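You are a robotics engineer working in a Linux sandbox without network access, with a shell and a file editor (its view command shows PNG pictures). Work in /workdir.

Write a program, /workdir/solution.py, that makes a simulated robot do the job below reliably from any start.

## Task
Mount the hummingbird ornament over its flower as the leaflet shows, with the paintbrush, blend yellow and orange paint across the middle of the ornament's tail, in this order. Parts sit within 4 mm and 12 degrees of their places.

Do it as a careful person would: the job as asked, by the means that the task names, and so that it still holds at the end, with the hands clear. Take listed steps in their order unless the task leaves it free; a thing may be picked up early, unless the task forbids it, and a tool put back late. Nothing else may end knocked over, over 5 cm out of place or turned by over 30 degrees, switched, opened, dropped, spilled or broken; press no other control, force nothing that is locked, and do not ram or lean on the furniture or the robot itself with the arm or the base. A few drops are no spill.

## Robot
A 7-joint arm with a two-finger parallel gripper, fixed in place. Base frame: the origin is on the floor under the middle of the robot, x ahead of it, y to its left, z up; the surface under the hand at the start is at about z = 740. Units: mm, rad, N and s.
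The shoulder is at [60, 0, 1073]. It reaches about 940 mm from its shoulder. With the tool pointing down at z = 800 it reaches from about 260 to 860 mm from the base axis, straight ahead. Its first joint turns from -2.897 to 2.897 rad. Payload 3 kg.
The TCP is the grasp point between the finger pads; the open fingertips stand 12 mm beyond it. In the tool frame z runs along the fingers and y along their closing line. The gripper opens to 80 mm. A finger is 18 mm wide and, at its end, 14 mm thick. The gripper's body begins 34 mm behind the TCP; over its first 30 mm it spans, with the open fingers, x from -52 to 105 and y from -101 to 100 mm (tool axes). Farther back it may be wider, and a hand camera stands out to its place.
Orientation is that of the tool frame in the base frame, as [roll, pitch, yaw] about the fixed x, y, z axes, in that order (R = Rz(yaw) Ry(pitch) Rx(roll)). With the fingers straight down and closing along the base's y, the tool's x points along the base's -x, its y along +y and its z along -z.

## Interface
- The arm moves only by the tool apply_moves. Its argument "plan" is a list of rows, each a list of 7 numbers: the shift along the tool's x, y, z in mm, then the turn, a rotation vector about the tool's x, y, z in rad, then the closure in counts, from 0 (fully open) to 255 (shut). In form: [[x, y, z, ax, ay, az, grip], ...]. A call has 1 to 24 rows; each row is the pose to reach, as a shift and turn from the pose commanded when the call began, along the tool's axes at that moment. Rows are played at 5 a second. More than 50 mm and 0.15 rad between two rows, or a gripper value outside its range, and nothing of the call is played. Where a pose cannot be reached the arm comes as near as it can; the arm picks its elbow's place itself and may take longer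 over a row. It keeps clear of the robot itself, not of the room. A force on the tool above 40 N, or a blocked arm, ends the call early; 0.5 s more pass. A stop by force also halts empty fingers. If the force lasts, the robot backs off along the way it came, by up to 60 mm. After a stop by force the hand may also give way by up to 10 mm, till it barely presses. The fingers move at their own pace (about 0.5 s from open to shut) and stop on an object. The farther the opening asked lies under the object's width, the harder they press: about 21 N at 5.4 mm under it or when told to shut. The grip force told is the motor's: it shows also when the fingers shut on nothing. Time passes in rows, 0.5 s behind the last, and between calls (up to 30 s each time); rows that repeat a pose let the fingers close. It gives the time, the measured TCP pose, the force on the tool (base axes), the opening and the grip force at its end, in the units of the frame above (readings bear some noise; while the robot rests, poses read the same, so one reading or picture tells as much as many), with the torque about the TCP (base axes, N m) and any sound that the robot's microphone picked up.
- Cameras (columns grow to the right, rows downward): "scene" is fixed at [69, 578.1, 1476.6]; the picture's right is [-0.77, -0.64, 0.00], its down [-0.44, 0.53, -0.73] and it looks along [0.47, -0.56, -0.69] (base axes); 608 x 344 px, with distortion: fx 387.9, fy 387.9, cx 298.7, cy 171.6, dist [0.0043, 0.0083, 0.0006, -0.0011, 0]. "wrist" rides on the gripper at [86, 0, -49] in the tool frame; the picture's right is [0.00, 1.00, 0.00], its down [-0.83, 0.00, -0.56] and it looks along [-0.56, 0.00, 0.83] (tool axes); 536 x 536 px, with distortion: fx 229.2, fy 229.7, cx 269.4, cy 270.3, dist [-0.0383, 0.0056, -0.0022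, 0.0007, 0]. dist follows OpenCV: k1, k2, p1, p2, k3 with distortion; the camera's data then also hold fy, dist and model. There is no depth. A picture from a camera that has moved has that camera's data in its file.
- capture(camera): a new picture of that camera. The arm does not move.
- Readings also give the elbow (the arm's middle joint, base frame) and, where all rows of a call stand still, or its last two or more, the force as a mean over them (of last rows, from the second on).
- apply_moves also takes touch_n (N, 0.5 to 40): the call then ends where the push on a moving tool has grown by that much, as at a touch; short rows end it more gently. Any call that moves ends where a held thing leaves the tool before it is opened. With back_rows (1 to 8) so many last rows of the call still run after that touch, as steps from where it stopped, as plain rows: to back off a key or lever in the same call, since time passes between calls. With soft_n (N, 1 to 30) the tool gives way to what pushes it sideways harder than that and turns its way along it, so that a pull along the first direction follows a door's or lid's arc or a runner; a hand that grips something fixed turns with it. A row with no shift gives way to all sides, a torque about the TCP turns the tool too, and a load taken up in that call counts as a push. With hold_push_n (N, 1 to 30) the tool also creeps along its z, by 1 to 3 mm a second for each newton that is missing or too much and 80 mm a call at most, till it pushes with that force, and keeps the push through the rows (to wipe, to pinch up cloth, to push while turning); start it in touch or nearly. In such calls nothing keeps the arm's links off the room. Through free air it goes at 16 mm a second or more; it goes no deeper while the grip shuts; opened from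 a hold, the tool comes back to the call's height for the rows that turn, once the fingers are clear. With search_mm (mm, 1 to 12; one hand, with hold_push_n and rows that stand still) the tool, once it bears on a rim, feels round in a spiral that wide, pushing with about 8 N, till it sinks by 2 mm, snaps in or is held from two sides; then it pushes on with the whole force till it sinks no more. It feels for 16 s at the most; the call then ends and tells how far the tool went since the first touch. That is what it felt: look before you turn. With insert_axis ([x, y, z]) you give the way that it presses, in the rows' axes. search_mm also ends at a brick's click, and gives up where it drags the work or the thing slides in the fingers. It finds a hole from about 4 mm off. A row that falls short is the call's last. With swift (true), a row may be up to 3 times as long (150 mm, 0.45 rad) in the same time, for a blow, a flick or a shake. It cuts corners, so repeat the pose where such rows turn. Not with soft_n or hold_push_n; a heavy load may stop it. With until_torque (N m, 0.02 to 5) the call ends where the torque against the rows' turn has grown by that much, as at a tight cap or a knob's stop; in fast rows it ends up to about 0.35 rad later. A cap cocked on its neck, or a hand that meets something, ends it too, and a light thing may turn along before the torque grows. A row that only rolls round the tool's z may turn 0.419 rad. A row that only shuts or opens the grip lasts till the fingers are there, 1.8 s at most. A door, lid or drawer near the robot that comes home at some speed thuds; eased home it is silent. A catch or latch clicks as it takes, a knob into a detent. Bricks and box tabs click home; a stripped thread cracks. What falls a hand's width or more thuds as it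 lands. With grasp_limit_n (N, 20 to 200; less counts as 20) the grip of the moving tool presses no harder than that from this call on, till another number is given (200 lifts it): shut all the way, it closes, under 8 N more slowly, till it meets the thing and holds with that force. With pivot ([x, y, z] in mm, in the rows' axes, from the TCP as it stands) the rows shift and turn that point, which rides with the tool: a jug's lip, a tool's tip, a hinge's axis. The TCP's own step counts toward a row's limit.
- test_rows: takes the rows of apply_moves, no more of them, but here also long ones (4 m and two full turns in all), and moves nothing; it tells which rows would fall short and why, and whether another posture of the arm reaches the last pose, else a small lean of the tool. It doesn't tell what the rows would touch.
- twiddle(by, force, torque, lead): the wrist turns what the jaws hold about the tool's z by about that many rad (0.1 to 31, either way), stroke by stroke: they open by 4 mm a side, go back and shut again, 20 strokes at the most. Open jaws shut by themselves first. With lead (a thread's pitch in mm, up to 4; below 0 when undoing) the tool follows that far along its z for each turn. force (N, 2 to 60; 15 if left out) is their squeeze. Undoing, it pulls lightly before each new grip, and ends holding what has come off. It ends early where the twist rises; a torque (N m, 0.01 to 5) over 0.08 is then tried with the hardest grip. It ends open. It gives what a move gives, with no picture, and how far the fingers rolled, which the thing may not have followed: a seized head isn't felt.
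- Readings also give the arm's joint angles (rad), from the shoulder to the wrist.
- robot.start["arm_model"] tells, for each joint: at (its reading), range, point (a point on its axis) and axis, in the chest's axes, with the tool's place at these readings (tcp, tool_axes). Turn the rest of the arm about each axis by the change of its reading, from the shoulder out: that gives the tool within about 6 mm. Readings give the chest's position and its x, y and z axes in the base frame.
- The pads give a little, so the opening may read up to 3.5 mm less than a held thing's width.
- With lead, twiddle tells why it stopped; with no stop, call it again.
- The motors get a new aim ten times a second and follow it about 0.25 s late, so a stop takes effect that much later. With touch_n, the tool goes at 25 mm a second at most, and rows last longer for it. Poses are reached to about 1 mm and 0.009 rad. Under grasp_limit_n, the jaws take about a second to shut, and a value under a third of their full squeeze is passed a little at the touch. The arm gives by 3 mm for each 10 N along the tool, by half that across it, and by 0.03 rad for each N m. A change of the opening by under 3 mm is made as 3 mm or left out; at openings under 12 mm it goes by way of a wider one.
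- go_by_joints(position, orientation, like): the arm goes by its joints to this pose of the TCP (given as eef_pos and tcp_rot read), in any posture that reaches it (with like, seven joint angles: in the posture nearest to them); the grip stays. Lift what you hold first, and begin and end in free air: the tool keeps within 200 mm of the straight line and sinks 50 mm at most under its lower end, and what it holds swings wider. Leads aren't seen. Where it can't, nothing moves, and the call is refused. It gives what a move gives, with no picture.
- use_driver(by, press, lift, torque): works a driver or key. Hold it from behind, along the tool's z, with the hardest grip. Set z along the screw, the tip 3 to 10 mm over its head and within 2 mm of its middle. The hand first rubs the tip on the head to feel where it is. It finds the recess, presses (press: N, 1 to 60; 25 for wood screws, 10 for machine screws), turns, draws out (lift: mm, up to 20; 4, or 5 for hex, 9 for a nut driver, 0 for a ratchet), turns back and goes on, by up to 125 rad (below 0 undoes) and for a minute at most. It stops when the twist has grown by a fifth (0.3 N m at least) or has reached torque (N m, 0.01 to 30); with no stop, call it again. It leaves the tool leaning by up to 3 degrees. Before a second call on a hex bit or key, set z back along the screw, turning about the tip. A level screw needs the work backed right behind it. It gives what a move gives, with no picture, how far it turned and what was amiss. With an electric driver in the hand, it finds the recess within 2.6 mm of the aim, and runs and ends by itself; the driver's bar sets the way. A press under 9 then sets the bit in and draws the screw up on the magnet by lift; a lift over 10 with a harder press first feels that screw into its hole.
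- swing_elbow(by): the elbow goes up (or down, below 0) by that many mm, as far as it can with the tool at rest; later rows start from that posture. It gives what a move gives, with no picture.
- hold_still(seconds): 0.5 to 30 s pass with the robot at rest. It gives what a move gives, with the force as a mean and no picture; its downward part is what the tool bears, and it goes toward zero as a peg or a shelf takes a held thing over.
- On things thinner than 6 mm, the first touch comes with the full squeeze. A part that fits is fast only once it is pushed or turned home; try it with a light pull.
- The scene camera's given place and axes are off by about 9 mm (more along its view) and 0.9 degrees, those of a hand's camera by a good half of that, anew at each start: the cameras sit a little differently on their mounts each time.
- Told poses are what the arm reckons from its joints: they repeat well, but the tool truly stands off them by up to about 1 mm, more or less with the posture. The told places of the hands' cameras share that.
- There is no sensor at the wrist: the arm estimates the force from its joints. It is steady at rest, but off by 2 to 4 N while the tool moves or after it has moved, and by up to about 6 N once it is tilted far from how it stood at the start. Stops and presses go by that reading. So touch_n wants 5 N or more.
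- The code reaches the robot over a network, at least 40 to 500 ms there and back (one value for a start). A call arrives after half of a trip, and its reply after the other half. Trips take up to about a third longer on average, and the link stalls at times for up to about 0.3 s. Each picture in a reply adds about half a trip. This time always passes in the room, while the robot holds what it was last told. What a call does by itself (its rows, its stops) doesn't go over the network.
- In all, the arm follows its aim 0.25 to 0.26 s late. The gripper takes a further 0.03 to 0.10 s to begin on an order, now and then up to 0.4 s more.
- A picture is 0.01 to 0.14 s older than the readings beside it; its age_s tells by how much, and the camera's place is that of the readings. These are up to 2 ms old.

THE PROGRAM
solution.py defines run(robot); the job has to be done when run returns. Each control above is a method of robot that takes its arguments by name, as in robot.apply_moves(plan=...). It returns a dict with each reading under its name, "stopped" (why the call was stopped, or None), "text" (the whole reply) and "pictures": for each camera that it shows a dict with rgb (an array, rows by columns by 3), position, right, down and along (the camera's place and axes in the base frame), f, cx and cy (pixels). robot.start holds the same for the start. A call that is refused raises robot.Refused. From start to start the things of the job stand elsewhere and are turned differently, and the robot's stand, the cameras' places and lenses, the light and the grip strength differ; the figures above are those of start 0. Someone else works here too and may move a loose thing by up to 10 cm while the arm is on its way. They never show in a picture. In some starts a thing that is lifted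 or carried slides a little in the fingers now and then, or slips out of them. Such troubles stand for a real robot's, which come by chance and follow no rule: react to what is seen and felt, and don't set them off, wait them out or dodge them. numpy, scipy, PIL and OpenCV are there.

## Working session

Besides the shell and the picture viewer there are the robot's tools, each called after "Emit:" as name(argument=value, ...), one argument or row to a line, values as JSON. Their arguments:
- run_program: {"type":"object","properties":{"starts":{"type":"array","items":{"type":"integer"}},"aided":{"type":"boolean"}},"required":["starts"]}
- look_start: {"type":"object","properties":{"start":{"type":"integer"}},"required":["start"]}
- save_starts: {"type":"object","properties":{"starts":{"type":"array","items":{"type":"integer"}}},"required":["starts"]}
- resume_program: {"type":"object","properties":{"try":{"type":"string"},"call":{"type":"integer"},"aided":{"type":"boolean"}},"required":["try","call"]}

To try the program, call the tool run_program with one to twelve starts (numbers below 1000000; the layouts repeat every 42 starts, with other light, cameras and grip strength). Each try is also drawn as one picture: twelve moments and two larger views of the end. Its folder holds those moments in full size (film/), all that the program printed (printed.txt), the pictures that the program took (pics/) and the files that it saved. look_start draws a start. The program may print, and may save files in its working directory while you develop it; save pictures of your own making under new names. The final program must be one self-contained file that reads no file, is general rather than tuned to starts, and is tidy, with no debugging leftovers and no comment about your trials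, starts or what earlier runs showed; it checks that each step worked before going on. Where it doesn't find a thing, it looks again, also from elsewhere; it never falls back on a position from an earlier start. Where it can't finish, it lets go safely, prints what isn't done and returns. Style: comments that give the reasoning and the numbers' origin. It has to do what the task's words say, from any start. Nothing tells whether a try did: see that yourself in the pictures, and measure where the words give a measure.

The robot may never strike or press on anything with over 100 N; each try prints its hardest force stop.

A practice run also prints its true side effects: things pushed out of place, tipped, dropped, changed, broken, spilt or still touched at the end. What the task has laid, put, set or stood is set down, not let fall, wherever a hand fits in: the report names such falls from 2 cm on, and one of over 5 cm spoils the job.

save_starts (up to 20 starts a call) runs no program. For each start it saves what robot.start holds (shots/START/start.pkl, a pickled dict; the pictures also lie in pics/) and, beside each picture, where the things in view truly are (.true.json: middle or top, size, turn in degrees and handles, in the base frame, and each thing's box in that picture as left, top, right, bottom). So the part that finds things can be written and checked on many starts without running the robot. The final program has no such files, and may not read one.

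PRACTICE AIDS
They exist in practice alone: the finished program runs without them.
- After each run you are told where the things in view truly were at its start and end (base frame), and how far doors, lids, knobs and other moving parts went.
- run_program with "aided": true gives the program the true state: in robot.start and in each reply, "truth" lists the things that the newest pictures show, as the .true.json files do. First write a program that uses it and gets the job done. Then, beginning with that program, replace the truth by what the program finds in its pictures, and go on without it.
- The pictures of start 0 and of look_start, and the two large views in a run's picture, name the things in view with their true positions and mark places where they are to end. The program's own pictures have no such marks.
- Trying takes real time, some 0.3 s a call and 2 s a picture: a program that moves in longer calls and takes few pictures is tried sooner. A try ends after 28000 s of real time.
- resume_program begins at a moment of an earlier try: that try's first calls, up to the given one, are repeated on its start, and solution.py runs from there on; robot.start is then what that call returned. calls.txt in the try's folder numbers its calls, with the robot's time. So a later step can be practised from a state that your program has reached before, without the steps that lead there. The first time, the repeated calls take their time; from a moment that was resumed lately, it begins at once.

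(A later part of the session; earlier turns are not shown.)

```bash
cd /workdir && cat src/10_geom.py src/20_room.py src/45_stances.py src/60_arm.py
```

```text
import collections
import functools
import itertools
import math

import cv2
import numpy as np
from scipy.spatial import ConvexHull, KDTree
from scipy.spatial.transform import Rotation

# Lengths are in mm, angles in rad, and a pose is a 4 x 4 matrix in the base frame.
DEG = math.pi / 180
TABLE = 740.0
X, Y, Z = np.eye(3)


class Setback(Exception):
    """A step did not work out; the caller may look again and retry."""


class Regrip(Setback):
    """The held thing has to be put down and taken anew."""


# ---------------------------------------------------------------------------------------------
# Geometry
# ---------------------------------------------------------------------------------------------

def unit(v):
    v = np.asarray(v, float)
    return v / np.maximum(np.linalg.norm(v, axis=-1, keepdims=True), 1e-12)


def pose(p=(0, 0, 0), rotation=None):
    T = np.eye(4)
    T[:3, 3] = p
    if rotation is not None:
        T[:3, :3] = rotation
    return T


def shift(x=0.0, y=0.0, z=0.0):
    return pose((x, y, z))


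def turn(vector):
    return pose(rotation=cv2.Rodrigues(np.asarray(vector, float))[0])


def inverse(T):
    """Not by transposing, with which rounding errors would grow in poses that are often refined."""
    return np.linalg.inv(T)


def apply(T, points):
    return np.asarray(points, float) @ T[:3, :3].T + T[:3, 3]


def rotvec(T):
    return Rotation.from_matrix(T[:3, :3]).as_rotvec()


def difference(A, B):
    """Distance and angle between two poses."""
    return np.linalg.norm(A[:3, 3] - B[:3, 3]), np.linalg.norm(rotvec(inverse(A) @ B))


def between(A, B, share):
    T = A @ turn(share * rotvec(inverse(A) @ B))
    T[:3, 3] = A[:3, 3] + share * (B[:3, 3] - A[:3, 3])
    return T


def line(A, B, step, turn_step=0.1):
    """Poses from A (left out) to B, at most a step apart."""
    distance, angle = difference(A, B)
    n = max(1, math.ceil(distance / step), math.ceil(angle / turn_step))
    return [between(A, B, k / n) for k in range(1, n + 1)]


def heading(v):
    return math.atan2(v[1], v[0])


def angle_between(a, b):
    return math.atan2(np.linalg.norm(np.cross(a, b)), np.dot(a, b))


def wrap(angle):
    return (angle + math.pi) % (2 * math.pi) - math.pi


def frame(p, z_axis, y_axis):
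    """The pose at p with this z axis and a y axis as near as possible to the given one."""
    z = unit(z_axis)
    x = unit(np.cross(y_axis, z))
    return pose(p, np.c_[x, np.cross(z, x), z])


def rolled(T, y_axis):
    """A pose turned about its x, till its y is as near as possible to the given axis."""
    return frame(T[:3, 3], T[:3, 0], y_axis) @ turn(-90 * DEG * Y)


# Fingers straight down, camera on the side of the base's -x.
DOWN = pose(rotation=np.diag([-1.0, 1.0, -1.0]))


# ---------------------------------------------------------------------------------------------
# Kinematics. The link lengths are those of robot.start["arm_model"], turned back to zero
# readings. The third joint is held at zero, which is the elbow-up posture.
# ---------------------------------------------------------------------------------------------

SHOULDER = np.array([60.0, 0.0, 1073.0])
UPPER, FORE, ELBOW_OFFSET, WRIST_OFFSET, WRIST_TO_TCP = 316.0, 384.0, 82.5, 88.0, 207.0
# Inside the joints' ranges, and clear of the stretched elbow (0.467) and straight wrist (0).
JOINT_LOW = np.array([-2.6, -1.0, -1.0, 0.55, -2.4, 0.22, -3.55])
JOINT_HIGH = np.array([2.6, 1.65, 1.0, 2.92, 2.4, 3.0, 1.98])
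# Work is planned within those limits; corrections and routes may pass them by this much.
JOINT_SLACK = np.array([0.1, 0.1, 0.1, 0.05, 0.1, 0.1, 0.08])


def forward(q):
    T = pose(SHOULDER) @ turn(q[0] * Z) @ turn(q[1] * Y) @ turn(q[2] * Z)
    T = T @ shift(ELBOW_OFFSET, 0, UPPER) @ turn(q[3] * Y) @ shift(-ELBOW_OFFSET, 0, FORE)
    T = T @ turn(q[4] * Z) @ turn(q[5] * Y) @ shift(-WRIST_OFFSET, 0, WRIST_TO_TCP)
    return T @ turn(q[6] * Z)


def posture(T):
    """Joint angles, elbow and wrist centre for a tool pose; None if it is out of reach.

    The wrist centre stands off the tool's axis towards the forearm, and the forearm's
    direction follows from the wrist centre, so the two are iterated."""
    upper, fore = math.hypot(UPPER, ELBOW_OFFSET), math.hypot(FORE, ELBOW_OFFSET)
    upper_kink, fore_kink = math.atan2(ELBOW_OFFSET, UPPER), math.atan2(ELBOW_OFFSET, FORE)
    z = T[:3, 2]
    hub = T[:3, 3] - WRIST_TO_TCP * z - SHOULDER
    side = -unit(hub - (hub @ z) * z)
    for _ in range(20):
        wrist = hub + WRIST_OFFSET * side
        reach, q1 = np.linalg.norm(wrist), heading(wrist)
        cosine = (reach ** 2 - upper ** 2 - fore ** 2) / (2 * upper * fore)
        bend = math.acos(max(-1.0, min(1.0, cosine)))
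        lean = (math.acos(wrist[2] / reach)
                - math.atan2(fore * math.sin(bend), upper + fore * math.cos(bend)))
        q2, q4 = lean - upper_kink, bend + upper_kink + fore_kink
        out = np.array([math.cos(q1), math.sin(q1), 0.0])
        forearm = math.sin(q2 + q4) * out + math.cos(q2 + q4) * Z
        change = -unit(forearm - (forearm @ z) * z) - side
        if change @ change < 1e-8:
            break
        side = unit(side + 0.8 * change)
    else:
        return None
    across = np.array([-out[1], out[0], 0.0])
    q5 = math.atan2(z @ across, z @ (math.cos(q2 + q4) * out - math.sin(q2 + q4) * Z))
    q6 = math.acos(max(-1.0, min(1.0, forearm @ z)))
    middle = (JOINT_LOW[6] + JOINT_HIGH[6]) / 2
    q7 = middle + wrap(math.atan2(-side @ T[:3, 1], side @ T[:3, 0]) - middle)
    q = np.array([q1, q2, 0.0, q4, q5, q6, q7])
    if (q < JOINT_LOW - JOINT_SLACK).any() or (q > JOINT_HIGH + JOINT_SLACK).any():
        return None
    return q, SHOULDER + upper * (math.sin(lean) * out + math.cos(lean) * Z), SHOULDER + wrist


def strain(T):
    """Grows from zero as a pose nears a joint's end, the stretched elbow or a straight wrist."""
    found = posture(T)
    if found is None:
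        return math.inf
    q = found[0]
    margin = np.minimum(q - JOINT_LOW, JOINT_HIGH - q)
    return float(np.sum(np.maximum(0, 1 - margin / 0.35) ** 2) + 0.2 * max(0.0, abs(q[4]) - 0.8)
                 + 10 * (margin < 0).any())


# ---------------------------------------------------------------------------------------------
# Keeping clear. Things are clouds of surface points, the hand is a set of boxes in the tool
# frame (low and high corner, from its outline in the scene camera), the arm a few capsules.
# ---------------------------------------------------------------------------------------------

HAND_BOXES = [[(-23, -102, -108), (23, 102, -34)],     # body
              [(-53, -17, -80), (-23, 17, -38)],       # block on its back
              [(23, -8, -95), (72, 8, -62)],           # camera stalk
              [(70, -15, -76), (106, 15, -44)],        # camera
              [(-46, -90, -150), (46, 100, -100)]]     # last link with its lug and cable
CORNER_BITS = np.array([[i, j, k] for i in (0, 1) for j in (0, 1) for k in (0, 1)])


def finger_boxes(gap):
    boxes = []
    for low, high in [((-9, gap / 2, -8), (9, gap / 2 + 14, 12)),
                      ((-11, gap / 2 + 1, -34), (11, gap / 2 + 25, -8))]:
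        boxes += [[low, high], [(low[0], -high[1], low[2]), (high[0], -low[1], high[2])]]
    return boxes


def box_distance(boxes, points):
    """Least distance of the points from the boxes; below zero where one is inside."""
    if not len(points):
        return 100.0
    boxes = np.asarray(boxes, float)
    out = np.maximum(boxes[:, None, 0] - points, points - boxes[:, None, 1])
    return (np.linalg.norm(np.maximum(out, 0), axis=2) + np.minimum(out.max(2), 0)).min()


def height_of(boxes, T):
    """Height of the boxes' lowest corner over the table."""
    boxes = np.asarray(boxes, float)
    corners = boxes[:, :1] + CORNER_BITS * (boxes[:, 1:] - boxes[:, :1])
    return apply(T, corners)[..., 2].min() - TABLE


def capsule_distance(a, b, radius, points):
    distance = min(a[2], b[2]) - TABLE
    if len(points):
        share = np.clip((points - a) @ (b - a) / ((b - a) @ (b - a)), 0, 1)
        distance = min(distance, np.linalg.norm(points - a - share[:, None] * (b - a), axis=1).min())
    return distance - radius


def clearance(T, gap, points, load=None, table_under_fingers=True):
    """The least room around hand, arm and load; -inf where the pose is out of reach.

    load is the held thing's (shape, pose in the tool frame)."""
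    found = posture(T)
    if found is None:
        return -math.inf
    _, elbow, wrist = found
    local = apply(inverse(T), points)
    local = local[(np.abs(local - (25, 0, -30)) < (140, 150, 170)).all(1)]
    fingers = finger_boxes(gap)
    room = [box_distance(HAND_BOXES + fingers, local),
            height_of(HAND_BOXES + (fingers if table_under_fingers else []), T)]
    if load is not None:
        shape, grip = load
        room += [box_distance(shape.boxes, apply(inverse(grip), local)),
                 apply(T @ grip, shape.corners)[:, 2].min() - TABLE]
    hub = T[:3, 3] - WRIST_TO_TCP * T[:3, 2]
    # The forearm's shell passes the wrist on one side, up to 130 mm from its centre.
    aside = 72 * unit(np.cross(T[:3, 2], wrist - hub))
    high = points[points[:, 2] > min(hub[2], wrist[2]) - 170]
    for a, b, radius in [(hub + 60 * T[:3, 2], hub - 45 * T[:3, 2], 50),
                         (wrist - aside, wrist + aside, 58), (wrist, elbow, 70),
                         (wrist - aside, elbow, 55), (wrist + aside, elbow, 55)]:
        room.append(capsule_distance(a, b, radius, high))
    return min(room)


def joint_path(start, goal):
    """Tool poses along the straight way between two postures, a row's length apart."""
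    poses, last = [], forward(start)
    for share in np.linspace(0, 1, 2 + int(40 * np.abs(goal - start).max())):
        T = forward(start + share * (goal - start))
        distance, angle = difference(last, T)
        if distance > 24 or angle > 0.09:
            poses.append(T)
            last = T
    return poses + [forward(goal)]


def find_route(start, goal, room):
    """Poses that lead from start to goal with room(pose) to spare all the way; None if none do.

    The way is up, across and down, as low as it may be. Where that is blocked, as by the
    leaflet, it goes by a pose drawn in towards the robot. The way up or down may be tight,
    if it has to be, and is then slower."""
    def ramp(T, height, wanted):
        top = shift(z=max(0.0, height - T[2, 3])) @ T
        poses = line(T, top, 2 * wanted) if top[2, 3] > T[2, 3] else []
        least = min(room(T) - 2.5, wanted)
        return (top, poses) if room(top) >= 18 and all(room(P) >= least for P in poses) else (None, [])

    for wanted, drawn_in in itertools.product((9.5, 3.5), (False, True)):
        for height in (0, 830, 870, 910, 950, 1000, 1060):
            (a, up), (b, down) = ramp(start, height, wanted), ramp(goal, height, wanted)
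            if a is None or b is None:
                continue
            stops = [posture(a)[0], posture(b)[0]]
            if drawn_in:
                stops[1:1] = [np.array([q[0], 0, 0, 2.0, 0, 1.14, q[6]]) for q in stops]
            across = [T for p, q in zip(stops, stops[1:]) for T in joint_path(p, q)]
            if all(room(T) >= 18 for T in across):
                return up + across + down[-2::-1] + ([goal] if down else [])
    return None


# ---------------------------------------------------------------------------------------------
# How a part comes to rest when it is let go on the table. A direction is the one of its own
# that points down; it rolls to whichever neighbouring direction has its centre of mass lower.
# ---------------------------------------------------------------------------------------------

ALL_TURNS = np.array([pose(rotation=R) for R in Rotation.random(3000, random_state=0).as_matrix()])
Stance = collections.namedtuple("Stance", "pose fall rest")     # rest: the pose that it rolls to


def standing_on(shape, down):
    """The pose over the table's origin with this direction down and the lowest point on the top."""
    T = inverse(frame((0, 0, 0), -np.asarray(down), Y if abs(down[1]) < 0.9 else X))
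    T[:3, 3] = -T[:3, :3] @ shape.middle * (1, 1, 0) + (TABLE + (np.vstack(shape.solids) @ down).max()) * Z
    return T


@functools.cache
def stances_of(shape):
    """Ways to put a thing down from which its centre of mass sinks by less than 15 mm. A leaf on
    its back only comes right by tipping over its point, which takes 35 mm."""
    if shape is BRUSH:
        return [Stance(shift(z=TABLE + 5 + fall) @ turn(roll * DEG * X), fall, shift(z=TABLE + 5))
                for fall in (0, 3, 7, 12) for roll in (0, -12, 12)]
    corners, volumes = np.vstack(shape.solids), [ConvexHull(piece).volume for piece in shape.solids]
    centre = np.average([piece.mean(0) for piece in shape.solids], 0, volumes)
    coarse = thinned(ALL_TURNS[:, 2, :3], 0.25)
    downs = np.vstack([coarse, ALL_TURNS[:, 2, :3], ConvexHull(corners).equations[:, :3]])
    heights = ((corners - centre) @ downs.T).max(0)
    # Steps of 25 degrees also roll it out of stances that a nudge would upset.
    lower = np.where(downs @ downs.T > math.cos(25 * DEG), heights, math.inf).argmin(1)
    rests = lower
    for _ in range(12):
        rests = lower[rests]
    falls = heights - heights[rests]
    return [Stance(standing_on(shape, downs[k]), falls[k], standing_on(shape, downs[rests[k]]))
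            for k in np.union1d(rests, range(len(coarse))) if falls[k] < (35 if shape is LEAF else 15)]


@functools.cache
def rests_of(shape):
    """The poses that a thing may lie in, less those that its symmetry makes look alike."""
    rests = {4.0: shift(z=TABLE)} if shape in (POST, STEM) else {}     # these may also land on end
    for stance in stances_of(shape):
        up = np.round(4 * stance.rest[2, :3])
        rests.setdefault(tuple(up) if shape is LEAF else up[2], stance.rest)
    return list(rests.values())


# ---------------------------------------------------------------------------------------------
# The arm
# ---------------------------------------------------------------------------------------------

class Arm:
    """Moves are given as poses in the base frame and sent as rows from the measured pose."""

    def __init__(self, robot):
        self.robot = robot
        self.reading = robot.start
        self.closure = 0
        self.mount_samples = []
        self.mount = Mount(inverse(self.pose) @ told_camera(robot.start["pictures"]["wrist"]))

    @property
    def pose(self):
        return pose(self.reading["eef_pos"], Rotation.from_euler("xyz", self.reading["tcp_rot"]).as_matrix())

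    @property
    def gap(self):
        return float(self.reading["finger_gap"])

    @property
    def force(self):
        return np.array(self.reading["contact_force"], float)

    def play(self, poses, origin=None, **options):
        """Plays the poses, one a row. False if a touch, a force or the arm's reach ended it.

        origin is the present pose where a picture has told it better than the readings do."""
        for first in range(0, len(poses), 24):
            here = inverse(self.pose if origin is None else origin if first == 0 else poses[first - 1])
            rows = [[*map(float, (here @ T)[:3, 3]), *map(float, rotvec(here @ T)), self.closure]
                    for T in poses[first:first + 24]]
            self.reading = self.robot.apply_moves(plan=rows, **options)
            if self.reading["stopped"] or "out of reach" in self.reading["text"]:
                return False
        return True

    def slide(self, goal, step=20.0, origin=None, **options):
        return self.play(line(self.pose if origin is None else origin, goal, step), origin, **options)

    def set_gap(self, gap, **options):
        self.closure = int(round(255 * (1 - min(max(gap, 0), 80) / 80)))
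        self.play([self.pose], **options)

    def wait(self):
        self.reading = self.robot.hold_still(seconds=1.0)

    def go(self, goal, room):
        route = find_route(self.pose, goal, room)
        if route is None:
            raise Setback("no free way for the arm")
        if not self.play(route):
            raise Setback("the arm was stopped on its way")
        self.keep_elbow_up(room)

    def keep_elbow_up(self, room):
        """The arm's own choice of elbow drifts; bring it back to the posture planned with."""
        found = posture(self.pose)
        if found is not None and np.linalg.norm(found[1] - self.reading["elbow"]) > 70 and room(self.pose) > 15:
            try:
                self.reading = self.robot.go_by_joints(
                    position=self.reading["eef_pos"], orientation=self.reading["tcp_rot"],
                    like=found[0].tolist())
            except self.robot.Refused:
                pass

    def look(self):
        picture = self.robot.capture(camera="wrist")["pictures"]["wrist"]
        if not self.mount.calibrated:
            # eef_pos is noisy by some tenths of a mm, so the told mount is averaged.
            self.mount_samples.append(inverse(self.pose) @ told_camera(picture))
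            samples = np.array(self.mount_samples)
            self.mount.told = pose(samples[:, :3, 3].mean(0),
                                   Rotation.from_matrix(samples[:, :3, :3]).mean().as_matrix())
        return View(picture, self.mount, self.gap)

    def aimed_at(self, target, distance, azimuth, tilt):
        """The tool pose whose camera sees the target along a line tilted towards the azimuth."""
        T = turn(azimuth * Z) @ turn((math.acos(self.mount.told[2, 2]) - tilt) * Y) @ DOWN
        T[:3, 3] = np.asarray(target) - apply(T @ self.mount.told, (0, 0, distance))
        return T
```

```bash
cd /workdir && cat src/70_scene.py src/72_grasps.py; cat dev/trace.py dev/v5.py dev/ed.py
```

```text
# ---------------------------------------------------------------------------------------------
# Where things are
# ---------------------------------------------------------------------------------------------

# In the order in which they are looked for: what is found no longer misleads the later ones.
SHAPES = {"leaflet": LEAFLET, "plinth": PLINTH, "block": BLOCK, "post": POST, "stem": STEM,
          "dish": DISH, "rest": REST, "brush": BRUSH, "flower": FLOWER, "lower leaf": LEAF,
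          "upper leaf": LEAF, "bird": BIRD}
ALWAYS_FLAT = ("leaflet", "plinth", "block", "dish", "rest")
GOOD = 0.62         # quality: true poses reach 0.7 to 1, false ones stay under 0.55


def upright(T):
    return T[2, 2] > math.cos(6 * DEG)


class Scene:
    def __init__(self, fixed_camera):
        self.poses = {}
        self.mounted = []       # the parts that ride on the plinth
        self.table = None
        self.fixtures = balls((*fixed_camera, 70))

    def known(self, *but):
        return [(SHAPES[name], T) for name, T in self.poses.items() if name not in but]

    def cloud(self, *but):
        return np.vstack([self.fixtures] + [apply(T, shape.cloud) for shape, T in self.known(*but)])

    def middle(self, name):
        return apply(self.poses[name], SHAPES[name].middle)

    def note(self, name, T):
        if name == "brush":
            # It is round, so the roll about its length is chosen with its y level.
            T = rolled(T, np.cross(Z, T[:3, 0]))
        if name == "plinth" and self.mounted:
            # With its holes filled it looks the same both ways round; nobody turns it that far.
            if T[:3, 0] @ self.poses[name][:3, 0] < 0:
                T = T @ turn(math.pi * Z)
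            for part in self.mounted:
                self.poses[part] = T @ inverse(self.poses[name]) @ self.poses[part]
        self.poses[name] = T

    def on_table(self, points, margin=10):
        return (points[:, :2] @ self.table.equations[:, :2].T + self.table.equations[:, 2]).max(1) < -margin

    def ground(self, place):
        """The height of what a thing at this place would lie on."""
        tops = [T[2, 3] + SHAPES[name].corners[:, 2].max() for name, T in self.poses.items()
                if name in ("plinth", "block")
                and (np.abs(apply(inverse(T), place))[:2] < SHAPES[name].corners.max(0)[:2]).all()]
        return max(tops, default=TABLE)

    def seek(self, name, views, centre=SHOULDER, reach=1150):
        """Searches the views for a thing within reach of a centre; returns pose and quality."""
        shape, evidence = SHAPES[name], Evidence(views, self.known(name))
        height = TABLE + (60 if name == "leaflet" else min(shape.middle[2], 15) + 3)
        places = blobs(evidence, shape, centre, reach, height, self.on_table, 6 if name == "leaflet" else 4)
        # Height and tilt only show in several views of a calibrated camera.
        solid = len(views) > 1 and views[0].mount.calibrated
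        if name == "brush":
            # It lies on the table, or up to 9 mm higher and 7 degrees askew on dish or rest.
            found = search(evidence, shape, places, shift(z=TABLE + 9), FLAT + 0.3 * solid * (FREE - FLAT))
            if solid and found[1] < 0.75:       # once it has fallen, it may lean on anything
                return max(found, search(evidence, shape, places, shift(z=TABLE + 20)), key=lambda option: option[1])
            return found
        found = [search(evidence, shape, places, self.poses.get(name, shift(z=TABLE)), FLAT)]
        places = [place + (self.ground(place) - TABLE) * Z for place in places[:2]]
        if solid and name not in ALWAYS_FLAT:
            found += [search(evidence, shape, [place], shift(z=place[2] - height) @ rest, FLAT)
                      for place in places for rest in rests_of(shape)]
        T, quality = max(found, key=lambda option: option[1])
        # The bird rests on whichever tips meet the table, and a fallen part may lean on something.
        if (name == "bird" and len(views) > 1) or (solid and name not in ALWAYS_FLAT and quality < 0.82):
            other, other_quality = search(evidence, shape, places)
            if other_quality > quality + 0.04:
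                T, quality = other, other_quality
        # It may even have been caught by the parts on the plinth.
        if solid and name not in ALWAYS_FLAT and quality < 0.75 and self.mounted:
            places = [place for z in (45, 75, 105)
                      for place in blobs(evidence, shape, self.middle("plinth"), 100, TABLE + z, self.on_table, 1)]
            other, other_quality = search(evidence, shape, places)
            if other_quality > quality + 0.04:
                T, quality = other, other_quality
        return T, quality

    def chart(self, views):
        """Finds all things in the overview pictures, well enough to keep clear of them."""
        self.table = table_outline(Evidence(views))
        self.poses = {}
        for name in SHAPES:
            if name in self.poses:
                continue
            T, quality = self.seek(name, views)
            # Until the camera is calibrated, the edges of several views do not quite meet.
            if quality > GOOD - 0.15:
                self.note(name, T)
                if name == "block":
                    self.stock_block(Evidence(views))

    def stock_block(self, evidence):
        """The block is the same both ways round, but for the post and the stem in it."""
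        slots = {"post": POST_IN_BLOCK, "stem": STEM_IN_BLOCK}
        ways = [self.poses["block"] @ turn(angle * Z) for angle in (0, math.pi)]
        T = max(ways, key=lambda T: sum(evidence.agreement(SHAPES[n], T @ slots[n]) for n in slots))
        self.poses["block"] = T
        for name, slot in slots.items():
            if evidence.agreement(SHAPES[name], T @ slot) > 0.15:
                self.poses[name] = T @ slot

    def add_wall(self):
        """Takes the table's edge behind the leaflet for a wall."""
        back = self.poses["leaflet"][:3, 1]
        corners = cv2.boxPoints(cv2.minAreaRect(self.table.points[self.table.vertices].astype(np.float32)))
        k = np.argmax((corners + np.roll(corners, -1, 0)) @ back[:2])
        edge = np.linspace(corners[k], corners[(k + 1) % 4], 70)
        wall = [np.c_[edge, np.full(len(edge), z)] for z in np.arange(TABLE, 1300, 25)]
        self.fixtures = np.vstack([self.fixtures] + wall)

    def watch(self, view, hiding=()):
        """Follows things that someone has moved: those that this view shows to be gone."""
        evidence = Evidence([view])
        for name, T in list(self.poses.items()):
            shape = SHAPES[name]
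            points = apply(T, shape.patches[0][1])
            if name in self.mounted + ["leaflet"] or np.linalg.norm(points[0] - view.camera[:3, 3]) > 450:
                continue
            visible = in_sight(view, points, self.known(name) + list(hiding))
            if visible.mean() > 0.6 and evidence.at(shape.colour, points[visible]).mean() < 0.5:
                found, quality = self.seek(name, [view], self.middle(name), 130)
                if quality > GOOD + 0.1:
                    self.note(name, found)


# ---------------------------------------------------------------------------------------------
# How each part may be held, and where it goes
# ---------------------------------------------------------------------------------------------

# tool: the tool's pose in the part's frame, once the fingers are shut.
Grasp = collections.namedtuple("Grasp", "tool width opening cost skew", defaults=[0.0])
MOVING_ONLY = 3.0   # grasps of this cost are not firm enough for mounting
APPROACH = 45.0     # the hand comes in, and leaves, along its fingers over this length
EMPTY = 1.2         # the opening reads less than this on nothing; a wing is 3 mm thick
GRIP_FORCE = 25.0   # more than the jaws give; asking for a limit makes them close gently


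def entry(grasp):
    """The tool's pose in the part's frame before the fingers shut."""
    return grasp.tool @ shift(z=3) @ turn(grasp.skew * X) @ shift(z=-3)


def grasps_at(shape, centre, closing, width, cost=0.0, depths=(0, 4), depth_cost=0.04):
    """All ways to pinch a shape at one spot: from all round the closing line, with the camera
    on either side, and with the spot some depths out from the TCP towards the fingertips."""
    found = []
    opening = max(width + 12, 18)
    fingers = finger_boxes(opening) + finger_boxes(width + 6)
    start = np.cross(closing, X if abs(unit(closing)[0]) < 0.7 else Y)
    for side, roll, depth in itertools.product((1, -1), range(0, 360, 10), depths):
        tool = frame(centre, start, side * np.asarray(closing)) @ turn(roll * DEG * Y) @ shift(z=-depth)
        points = apply(inverse(tool), shape.cloud)
        if (box_distance(HAND_BOXES, points) > 3 and box_distance(fingers, points) > 0.5
                and all(box_distance(fingers[:4], points + back * Z) > 1 for back in (12, 24, 36))):
            found.append(Grasp(tool, width, opening, cost + depth_cost * (depth - depths[0])))
    return found


def bird_grasps():
    """Best is a wing near its root, where it is broad and a push on the peg has little lever.
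    Head, tail and peg serve to move it, where it lies so that no wing can be had."""
    def normal(plate):
        return np.linalg.svd(plate - plate.mean(0))[2][2]

    tail = np.array(TAIL)[:, :3]
    found = (grasps_at(BIRD, (20, 0, 31), Y, 19, MOVING_ONLY, (3, 6))
             + grasps_at(BIRD, tail.mean(0), normal(tail), 3, MOVING_ONLY, (2, 7))
             + grasps_at(BIRD, tail.mean(0), Y, 21, MOVING_ONLY + 0.5, (2, 7))
             + [g for d in (X, Y) for g in grasps_at(BIRD, 7 * Z, d, 5, MOVING_ONLY, (4, 8))])
    for wing, out in itertools.product(np.array([RIGHT_WING, LEFT_WING])[..., :3], (0.35, 0.55)):
        spot = (1 - out) * wing[[1, 6]].mean(0) + out * wing[[3, 4, 5]].mean(0)
        found += grasps_at(BIRD, spot, normal(wing), 3, (out - 0.35) / 2, (0, 4, 9))
    return found


def brush_grasps():
    """For painting it is held near its middle, with the bristles in the camera's view. Only the
    handle's line of contact with the pads keeps it from pivoting, so that should be long."""
    found, along = [], np.linspace(-15, 15, 61)[:, None] * X
    for x, lean, depth, side in itertools.product((10, 22, -2, -14, 34, 46, -30, -46, -62, -76),
                                                  (0, 10, 20, 30, -15, -30), range(3, 13), (math.pi, 0)):
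        tool = shift(x) @ turn((math.pi - lean * DEG) * Y) @ turn(side * Z) @ shift(z=-depth)
        contact = apply(inverse(tool), along + x * X)
        length = 0.5 * np.sum((np.abs(contact[:, 0]) < 9) & (contact[:, 2] < 11))
        firm = side and lean >= 0 and -14 <= x <= 22
        if length > 8 and (firm or (depth in (4, 7, 9, 10) and lean % 15 == 0)):
            width = np.interp(x, (-89, 10, 52), (5, 10, 8.4))
            cost = abs(x - 10) / 80 + (19 - length) / 20 + 0.04 * depth
            found += [Grasp(turn(roll * DEG * X) @ tool, width, width + 9, cost + abs(roll) / 25 + MOVING_ONLY * (not firm))
                      for roll in (0, -12, 12)]
    return found


@functools.cache
def grasps_of(shape):
    """Post and stem are held as low as leaves their top in the camera's view. The greater depths
    are for parts that lie on the table. The widths are the openings read when holding each part."""
    level = [np.array([math.cos(a), math.sin(a), 0]) for a in np.arange(8) * math.pi / 8]
    if shape is POST:
        return [g for d in (X, Y) for z, cost in [(68, 0), (78, 0.2)]
                for g in grasps_at(shape, z * Z, d, 14, cost, (0, 7, 10, 13))]
    if shape is STEM:
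        return [g for d in (X, Y) for z, cost in [(46, 0), (56, 0.2), (22, 0), (12, 0.2)]
                for g in grasps_at(shape, z * Z, d, 8, cost, (0, 9.5, 13, 17))]
    if shape is LEAF:
        # Along the leaf, one finger stands over the blade, which then cannot droop. A leaf on its
        # edge is taken by the faces with the hole.
        return (grasps_at(shape, 8 * Z, Y, 16, 0.1, (5.5, 7.5, 9.5, 12), 0.15)
                + grasps_at(shape, 9 * Z, X, 16, 0, (8, 9.5, 11), 0.15)
                + grasps_at(shape, 5 * Z, Y, 16, MOVING_ONLY, (7, 10, 13))
                + grasps_at(shape, 6.5 * Z, Z, 13, MOVING_ONLY, (7, 10, 13)))
    if shape is FLOWER:
        return ([g for d in level[1::2] for g in grasps_at(shape, 27 * Z, d, 42, 0, (0, 3, 6))]
                + [g for d in level for g in grasps_at(shape, 6 * Z, d, 20, 0.5, (6, 9))])
    return bird_grasps() if shape is BIRD else brush_grasps()


@functools.cache
def makeshift_grasps_of(shape):
    """Grasps for tight places: on the flower's rim wherever its petals point, and on wing or tail
    coming in askew, so that the closing fingers turn the bird straight."""
    if shape is FLOWER:
        return [g for a in np.arange(0, 180, 7.5) * DEG
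                for g in grasps_at(shape, 27 * Z, (math.cos(a), math.sin(a), 0), 44, MOVING_ONLY, (3, 9))]
    found = []
    for grasp, angle in itertools.product(grasps_of(shape), (-24, -12, 12, 24)):
        if grasp.width == 3:
            skewed = grasp._replace(opening=24, cost=MOVING_ONLY + grasp.cost + abs(angle) / 20, skew=angle * DEG)
            points = apply(inverse(entry(skewed)), shape.cloud)
            if all(box_distance(HAND_BOXES + finger_boxes(24), points + back * Z) > 1 for back in (0, 15, 30)):
                found.append(skewed)
    return found


def fits_over_table(T, grasp):
    return T[2, 2] < 0.1 and height_of(HAND_BOXES, T) > 4 and height_of(finger_boxes(grasp.opening), T) > 0.7


def pose_cost(T, grasp, points, margin=2.0):
    """The cost of gripping or letting go at this tool pose; inf if the hand cannot."""
    if not fits_over_table(T, grasp) or posture(shift(z=60) @ T) is None:
        return math.inf
    least, worst = math.inf, 0.0
    for back in (0, 15, 30, APPROACH):
        there = T @ shift(z=-back)
        room = clearance(there, grasp.opening, points, table_under_fingers=False)
        if room < margin + 2 * (back == APPROACH):
            return math.inf
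        least, worst = min(least, room), max(worst, strain(there))
    return worst + 0.5 * angle_between(T[:3, 2], -Z) ** 2 + 0.06 * max(0.0, 7 - least)


# holder: what it goes into or onto. place: its seat in the holder's frame, as the leaflet shows.
# travel: how far it slides from the first contact to the seat. turns: what leaves it the same.
Seat = collections.namedtuple("Seat", "holder place travel turns")
HOLE_DEPTH, FLOWER_SOCKET, POST_SOCKET = 16.0, 12.0, 17.5
QUARTERS = [turn(k * 90 * DEG * Z) for k in range(4)]
SEATS = {
    "post": Seat("plinth", shift(*POST_HOLE, PLINTH_TOP - HOLE_DEPTH), HOLE_DEPTH, QUARTERS),
    "stem": Seat("plinth", shift(*STEM_HOLE, PLINTH_TOP - HOLE_DEPTH), HOLE_DEPTH,
                 QUARTERS + [T @ end_over_end(STEM_LENGTH) for T in QUARTERS]),
    "lower leaf": Seat("stem", shift(z=HOLE_DEPTH), STEM_LENGTH - HOLE_DEPTH, [np.eye(4)]),
    "upper leaf": Seat("stem", shift(z=HOLE_DEPTH + LEAF_HEIGHT) @ turn(-90 * DEG * Z),
                       STEM_LENGTH - HOLE_DEPTH - LEAF_HEIGHT, [np.eye(4)]),
    "flower": Seat("stem", shift(z=STEM_LENGTH - FLOWER_SOCKET), FLOWER_SOCKET,
                   [turn(k * 45 * DEG * Z) for k in range(8)]),
    "bird": Seat("post", shift(z=POST_LENGTH - POST_SOCKET), POST_SOCKET, [np.eye(4)]),
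}

import pickle,time,builtins
TF=open('trace.txt','w'); NOTES=[]; NTRY=collections.Counter()
def print(*a):
    s=' '.join(map(str,a)); TF.write(s+'\n'); TF.flush()
    if s.startswith(('Could not','Not done','CRASH','DEV','The ornament','pictures','    WATCH','  PUT DOWN')): NOTES.append(s[:110] if not s.startswith('  PUT') else s[2:].split('[')[0])
    if s.startswith('    try'): NTRY[TAG[0][7:]]+=1
    if s.startswith('  COAT'): NTRY[s.split()[1]]+=1
LOG=[]; TAG=['survey']; T0=time.time()
np.set_printoptions(precision=2,suppress=True,linewidth=170)
TN={'leaflet':'leaflet','plinth':'slate plinth','block':'drying block','post':'oak post','stem':'flower stem','dish':'paint dish','rest':'brush rest','brush':'paintbrush','flower':'clay flower','lower leaf':'clay leaf','upper leaf':'clay leaf','bird':'hummingbird ornament'}
JOB=[None]
def f6(T): return f"{T[:3,3].round(2).tolist()} {(rotvec(T)/DEG).round(1).tolist()}"
class Spy:
    def __init__(s,r): s.r=r; s.n=0; s.start=r.start; s.Refused=r.Refused
    def __getattr__(s,k):
        f=getattr(s.r,k)
        def g(**kw):
            s.n+=1; r=f(**kw)
            if k=='capture':
                j=JOB[0]
                if kw['camera']=='wrist' and j: LOG.append(dict(tag=TAG[0],n=s.n,pic=r['pictures']['wrist'],last={k:x for k,x in j.arm.reading.items() if k not in('pictures','truth')},truth=r.get('truth'),poses=dict(j.scene.poses),held=j.held,grip=j.grip,error=j.arm.mount.error.copy(),told=j.arm.mount.told.copy(),mounted=list(j.scene.mounted),table=None if j.scene.table is None else j.scene.table.points[j.scene.table.vertices],fixtures=j.scene.fixtures,colour=j.arm.mount.table_colour,extra={k:(tuple(x) if k=='grasp' and x else x) for k,x in vars(j).items() if k in('grasp','home')}))
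            else:
                o={a:b for a,b in kw.items() if a not in('plan','position','orientation','like','insert_axis')}
                if 'grasp_limit_n' in o or 'hold_push_n' in o or (r['stopped'] and ('as much as was asked' not in r['stopped'] or TAG[0][:6]!='insert')) or 'out of reach' in r['text']:
                    print(f"    #{s.n} {k if k!='apply_moves' else len(kw['plan'])} {o} -> z{r['eef_pos'][2]:.1f} gap{r['finger_gap']} F{r['contact_force']} {str(r['stopped'])[:70] if r['stopped'] else ''}"+(' OUT OF REACH' if 'out of reach' in r['text'] else '')+(' | '+r['text'].split('\n')[0][:260] if 'search_mm' in kw else ''))
            return r
        return g
def wrapm(cls,name,before=None,after=None):
    f=getattr(cls,name)
    def g(self,*a,**k):
        x=before(self,*a,**k) if before else None
        r=f(self,*a,**k)
        if after: after(self,r,x,*a,**k)
        return r
    setattr(cls,name,g)
def terr(name,T):
    ts=[t for t in (LOG[-1]['truth'] or []) if t['name']==TN[name]]
    if not ts: return ''
    c=apply(T,SHAPES[name].middle); t=min(ts,key=lambda t:np.linalg.norm(c-t['centre']))
    return f"truth d{(c-t['centre']).round(1).tolist()} yaw{t['yaw']} tilt{t['tilt']} z{t['foot_top_z']}"
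def tag(t): TAG[0]=t
wrapm(Finder,'__init__',after=lambda s,r,x,rob: JOB.__setitem__(0,s))
wrapm(Finder,'overview',before=lambda s: (tag('survey'),print('  overview p',len(LOG))),after=lambda s,r,x: tag('plinth'))
wrapm(Finder,'get_bearings',after=lambda s,r,x: print('bearings',len(LOG),'cam',f6(s.arm.mount.error),'missing',[n for n in SHAPES if n not in s.scene.poses]))
wrapm(Finder,'find',before=lambda s,n,*a: tag('find '+n),after=lambda s,r,x,n,*a: print(f'found {n} p{len(LOG)-1}',s.scene.middle(n).round(0).tolist(),f'tilt {angle_between(s.scene.poses[n][:3,2],Z)/DEG:.0f}',terr(n,s.scene.poses[n])))
wrapm(Handler,'take',before=lambda s,n,g: (tag('take '+n),print(f'  take {n} #{s.arm.robot.n} at',g.tool[:3,3].round(1).tolist(),'z',g.tool[:3,2].round(2).tolist(),'y',g.tool[:3,1].round(2).tolist())))
wrapm(Handler,'put_down',before=lambda s,T: (tag('put '+s.held),print(f'  PUT DOWN {s.held} #{s.arm.robot.n}',f6(T))))
Q=[0]
wrapm(HeldPart,'fit',after=lambda s,r,x,*a: Q.__setitem__(0,r[1]))
def gl(s,x,v,*a):
    d=s.grip@inverse(x); print(f'    grip p{len(LOG)-1} q{Q[0]:.2f}',d[[0,2],3].round(1).tolist(),round(rotvec(d)[1]/DEG,1),terr(s.held,v.tool@s.grip),'felt' if a and a[0] else '')
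wrapm(Handler,'check_grip',before=lambda s,*a: s.grip,after=lambda s,r,x,*a: gl(s,x,*a))
wrapm(Assembler,'enter',before=lambda s,n,w: (tag('insert '+n),print(f'  insert {n} #{s.arm.robot.n}',[(round(c,1),e) for c,_,e in w])))
wrapm(Assembler,'sight_plinth',before=lambda s,v: s.scene.poses['plinth'],after=lambda s,r,x,v: (not r or difference(x,s.scene.poses['plinth'])[0]>1.5) and print('    PLINTH',r,f6(inverse(x)@s.scene.poses['plinth'])))
wrapm(Assembler,'sight',after=lambda s,r,x,n,*a: n!='plinth' and print(f'    sight {n} p{len(LOG)-1} {r[1]:.2f}',f6(inverse(s.seat_pose(n))@r[0]),terr(n,r[0]) if TAG[0][:4]=='conf' else ''))
wrapm(Assembler,'try_mouth',after=lambda s,r,x,n,w,o,*a: print(f'    try #{s.arm.robot.n}',o[:2].round(1).tolist(),'IN' if r is None else f'rim {r:.1f}'))
wrapm(Assembler,'push_home',after=lambda s,r,x,n,w,e: print(f'    home at {s.height_over_seat(n,w):.1f} F{s.arm.force[2]}'))
wrapm(Assembler,'confirm',before=lambda s,n: tag('confirm '+n))
wrapm(Scene,'watch',before=lambda s,*a: dict(s.poses),after=lambda s,r,x,*a: [print('    WATCH moved',n,round(difference(x[n],s.poses[n])[0])) for n in x if x[n] is not s.poses[n]])
wrapm(Painter,'paint',before=lambda s,c: (tag('paint '+c),print('PAINT',c,'#',s.arm.robot.n)))
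wrapm(Painter,'lay_coat',before=lambda s,c,k: tag('paint '+c),after=lambda s,r,x,c,k: print('  COAT',c,k,'thin',r))
wrapm(Painter,'hover_over',after=lambda s,r,x,f: print(f'  hover #{s.arm.robot.n} brush dir in face',(r.attitude[:3,0]@f[:3,:3]).round(2).tolist(),f'strain {strain(s.arm.pose):.1f}','aside',r.aside.round().tolist()))
wrapm(Painter,'peek_at_tail',after=lambda s,r,x,c,*a: print(f'    tints p{len(LOG)-1}',np.median(np.nan_to_num(r,nan=-9),0).astype(float).round(1).tolist(),'nan',int(np.isnan(r).sum())))
import traceback
def _attempt(step):
    try: step()
    except Setback as e: return e
    except Exception as e: print('CRASH',traceback.format_exc()[-900:]); return e
Job.attempt=staticmethod(_attempt)
def _tail(s,*a):
    if a and s.held: return
    tag('end')
    for ang in [(100,15,0)]: s.look_at(apply(s.scene.poses['bird'],(-24,0,36)),*ang)
    print('TAILPIC',len(LOG)-1)
wrapm(Job,'stand_clear',before=lambda s: 'bird' in s.scene.mounted and _tail(s))
_run=run
def run(robot):
    try: _run(Spy(robot))
    finally:
        pickle.dump(LOG,open('log.pkl','wb')); print('pictures',len(LOG),'real',round(time.time()-T0),'robot',JOB[0].arm.reading['time_s']); builtins.print(' | '.join(NOTES)[-900:],dict(NTRY))
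# v5 run:idx ... : tall crops with the believed held pose (magenta)
__name__='x'
exec(open('/workdir/dev/v3.py').read())
def one(run,k):
    L=pickle.load(open('runs/'+run+'/log.pkl','rb')); l=L[k]; n=L[min(k+1,len(L)-1)]
    m=Mount(L[-1]['told']); m.error=L[-1]['error']; m.calibrated=True; m.table_colour=L[-1]['colour']
    v=View(l['pic'],m,l['last']['finger_gap']); v.l,v.n,v.truth,v.tag=l,n,l.get('truth'),l['tag']; return v
if sys.argv[0].endswith('v5.py'):
    ims=[]
    for spec in sys.argv[1:]:
        run,k=spec.split(':'); v=one(run,int(k)); n=v.n if v.n['held']==v.l['held'] else v.l
        im=draw(v,[(SHAPES[n['held']],v.tool@n['grip'])],c=(268,380),r=156,s=2.4,txt='')[:,225:-225].copy()
        cv2.putText(im,spec[9:],(4,740),0,0.6,(0,0,255)); ims.append(im)
    cv2.imwrite('dev/a.png',np.hstack(ims))
def sub(f,a,b):
    f='/workdir/'+f; s=open(f).read(); assert s.count(a)==1,(f,a,s.count(a)); open(f,'w').write(s.replace(a,b))
def between(f,a,b,new):
    f='/workdir/'+f; s=open(f).read(); i=s.index(a); j=s.index(b,i) if b else len(s); open(f,'w').write(s[:i]+new+s[j:])
```

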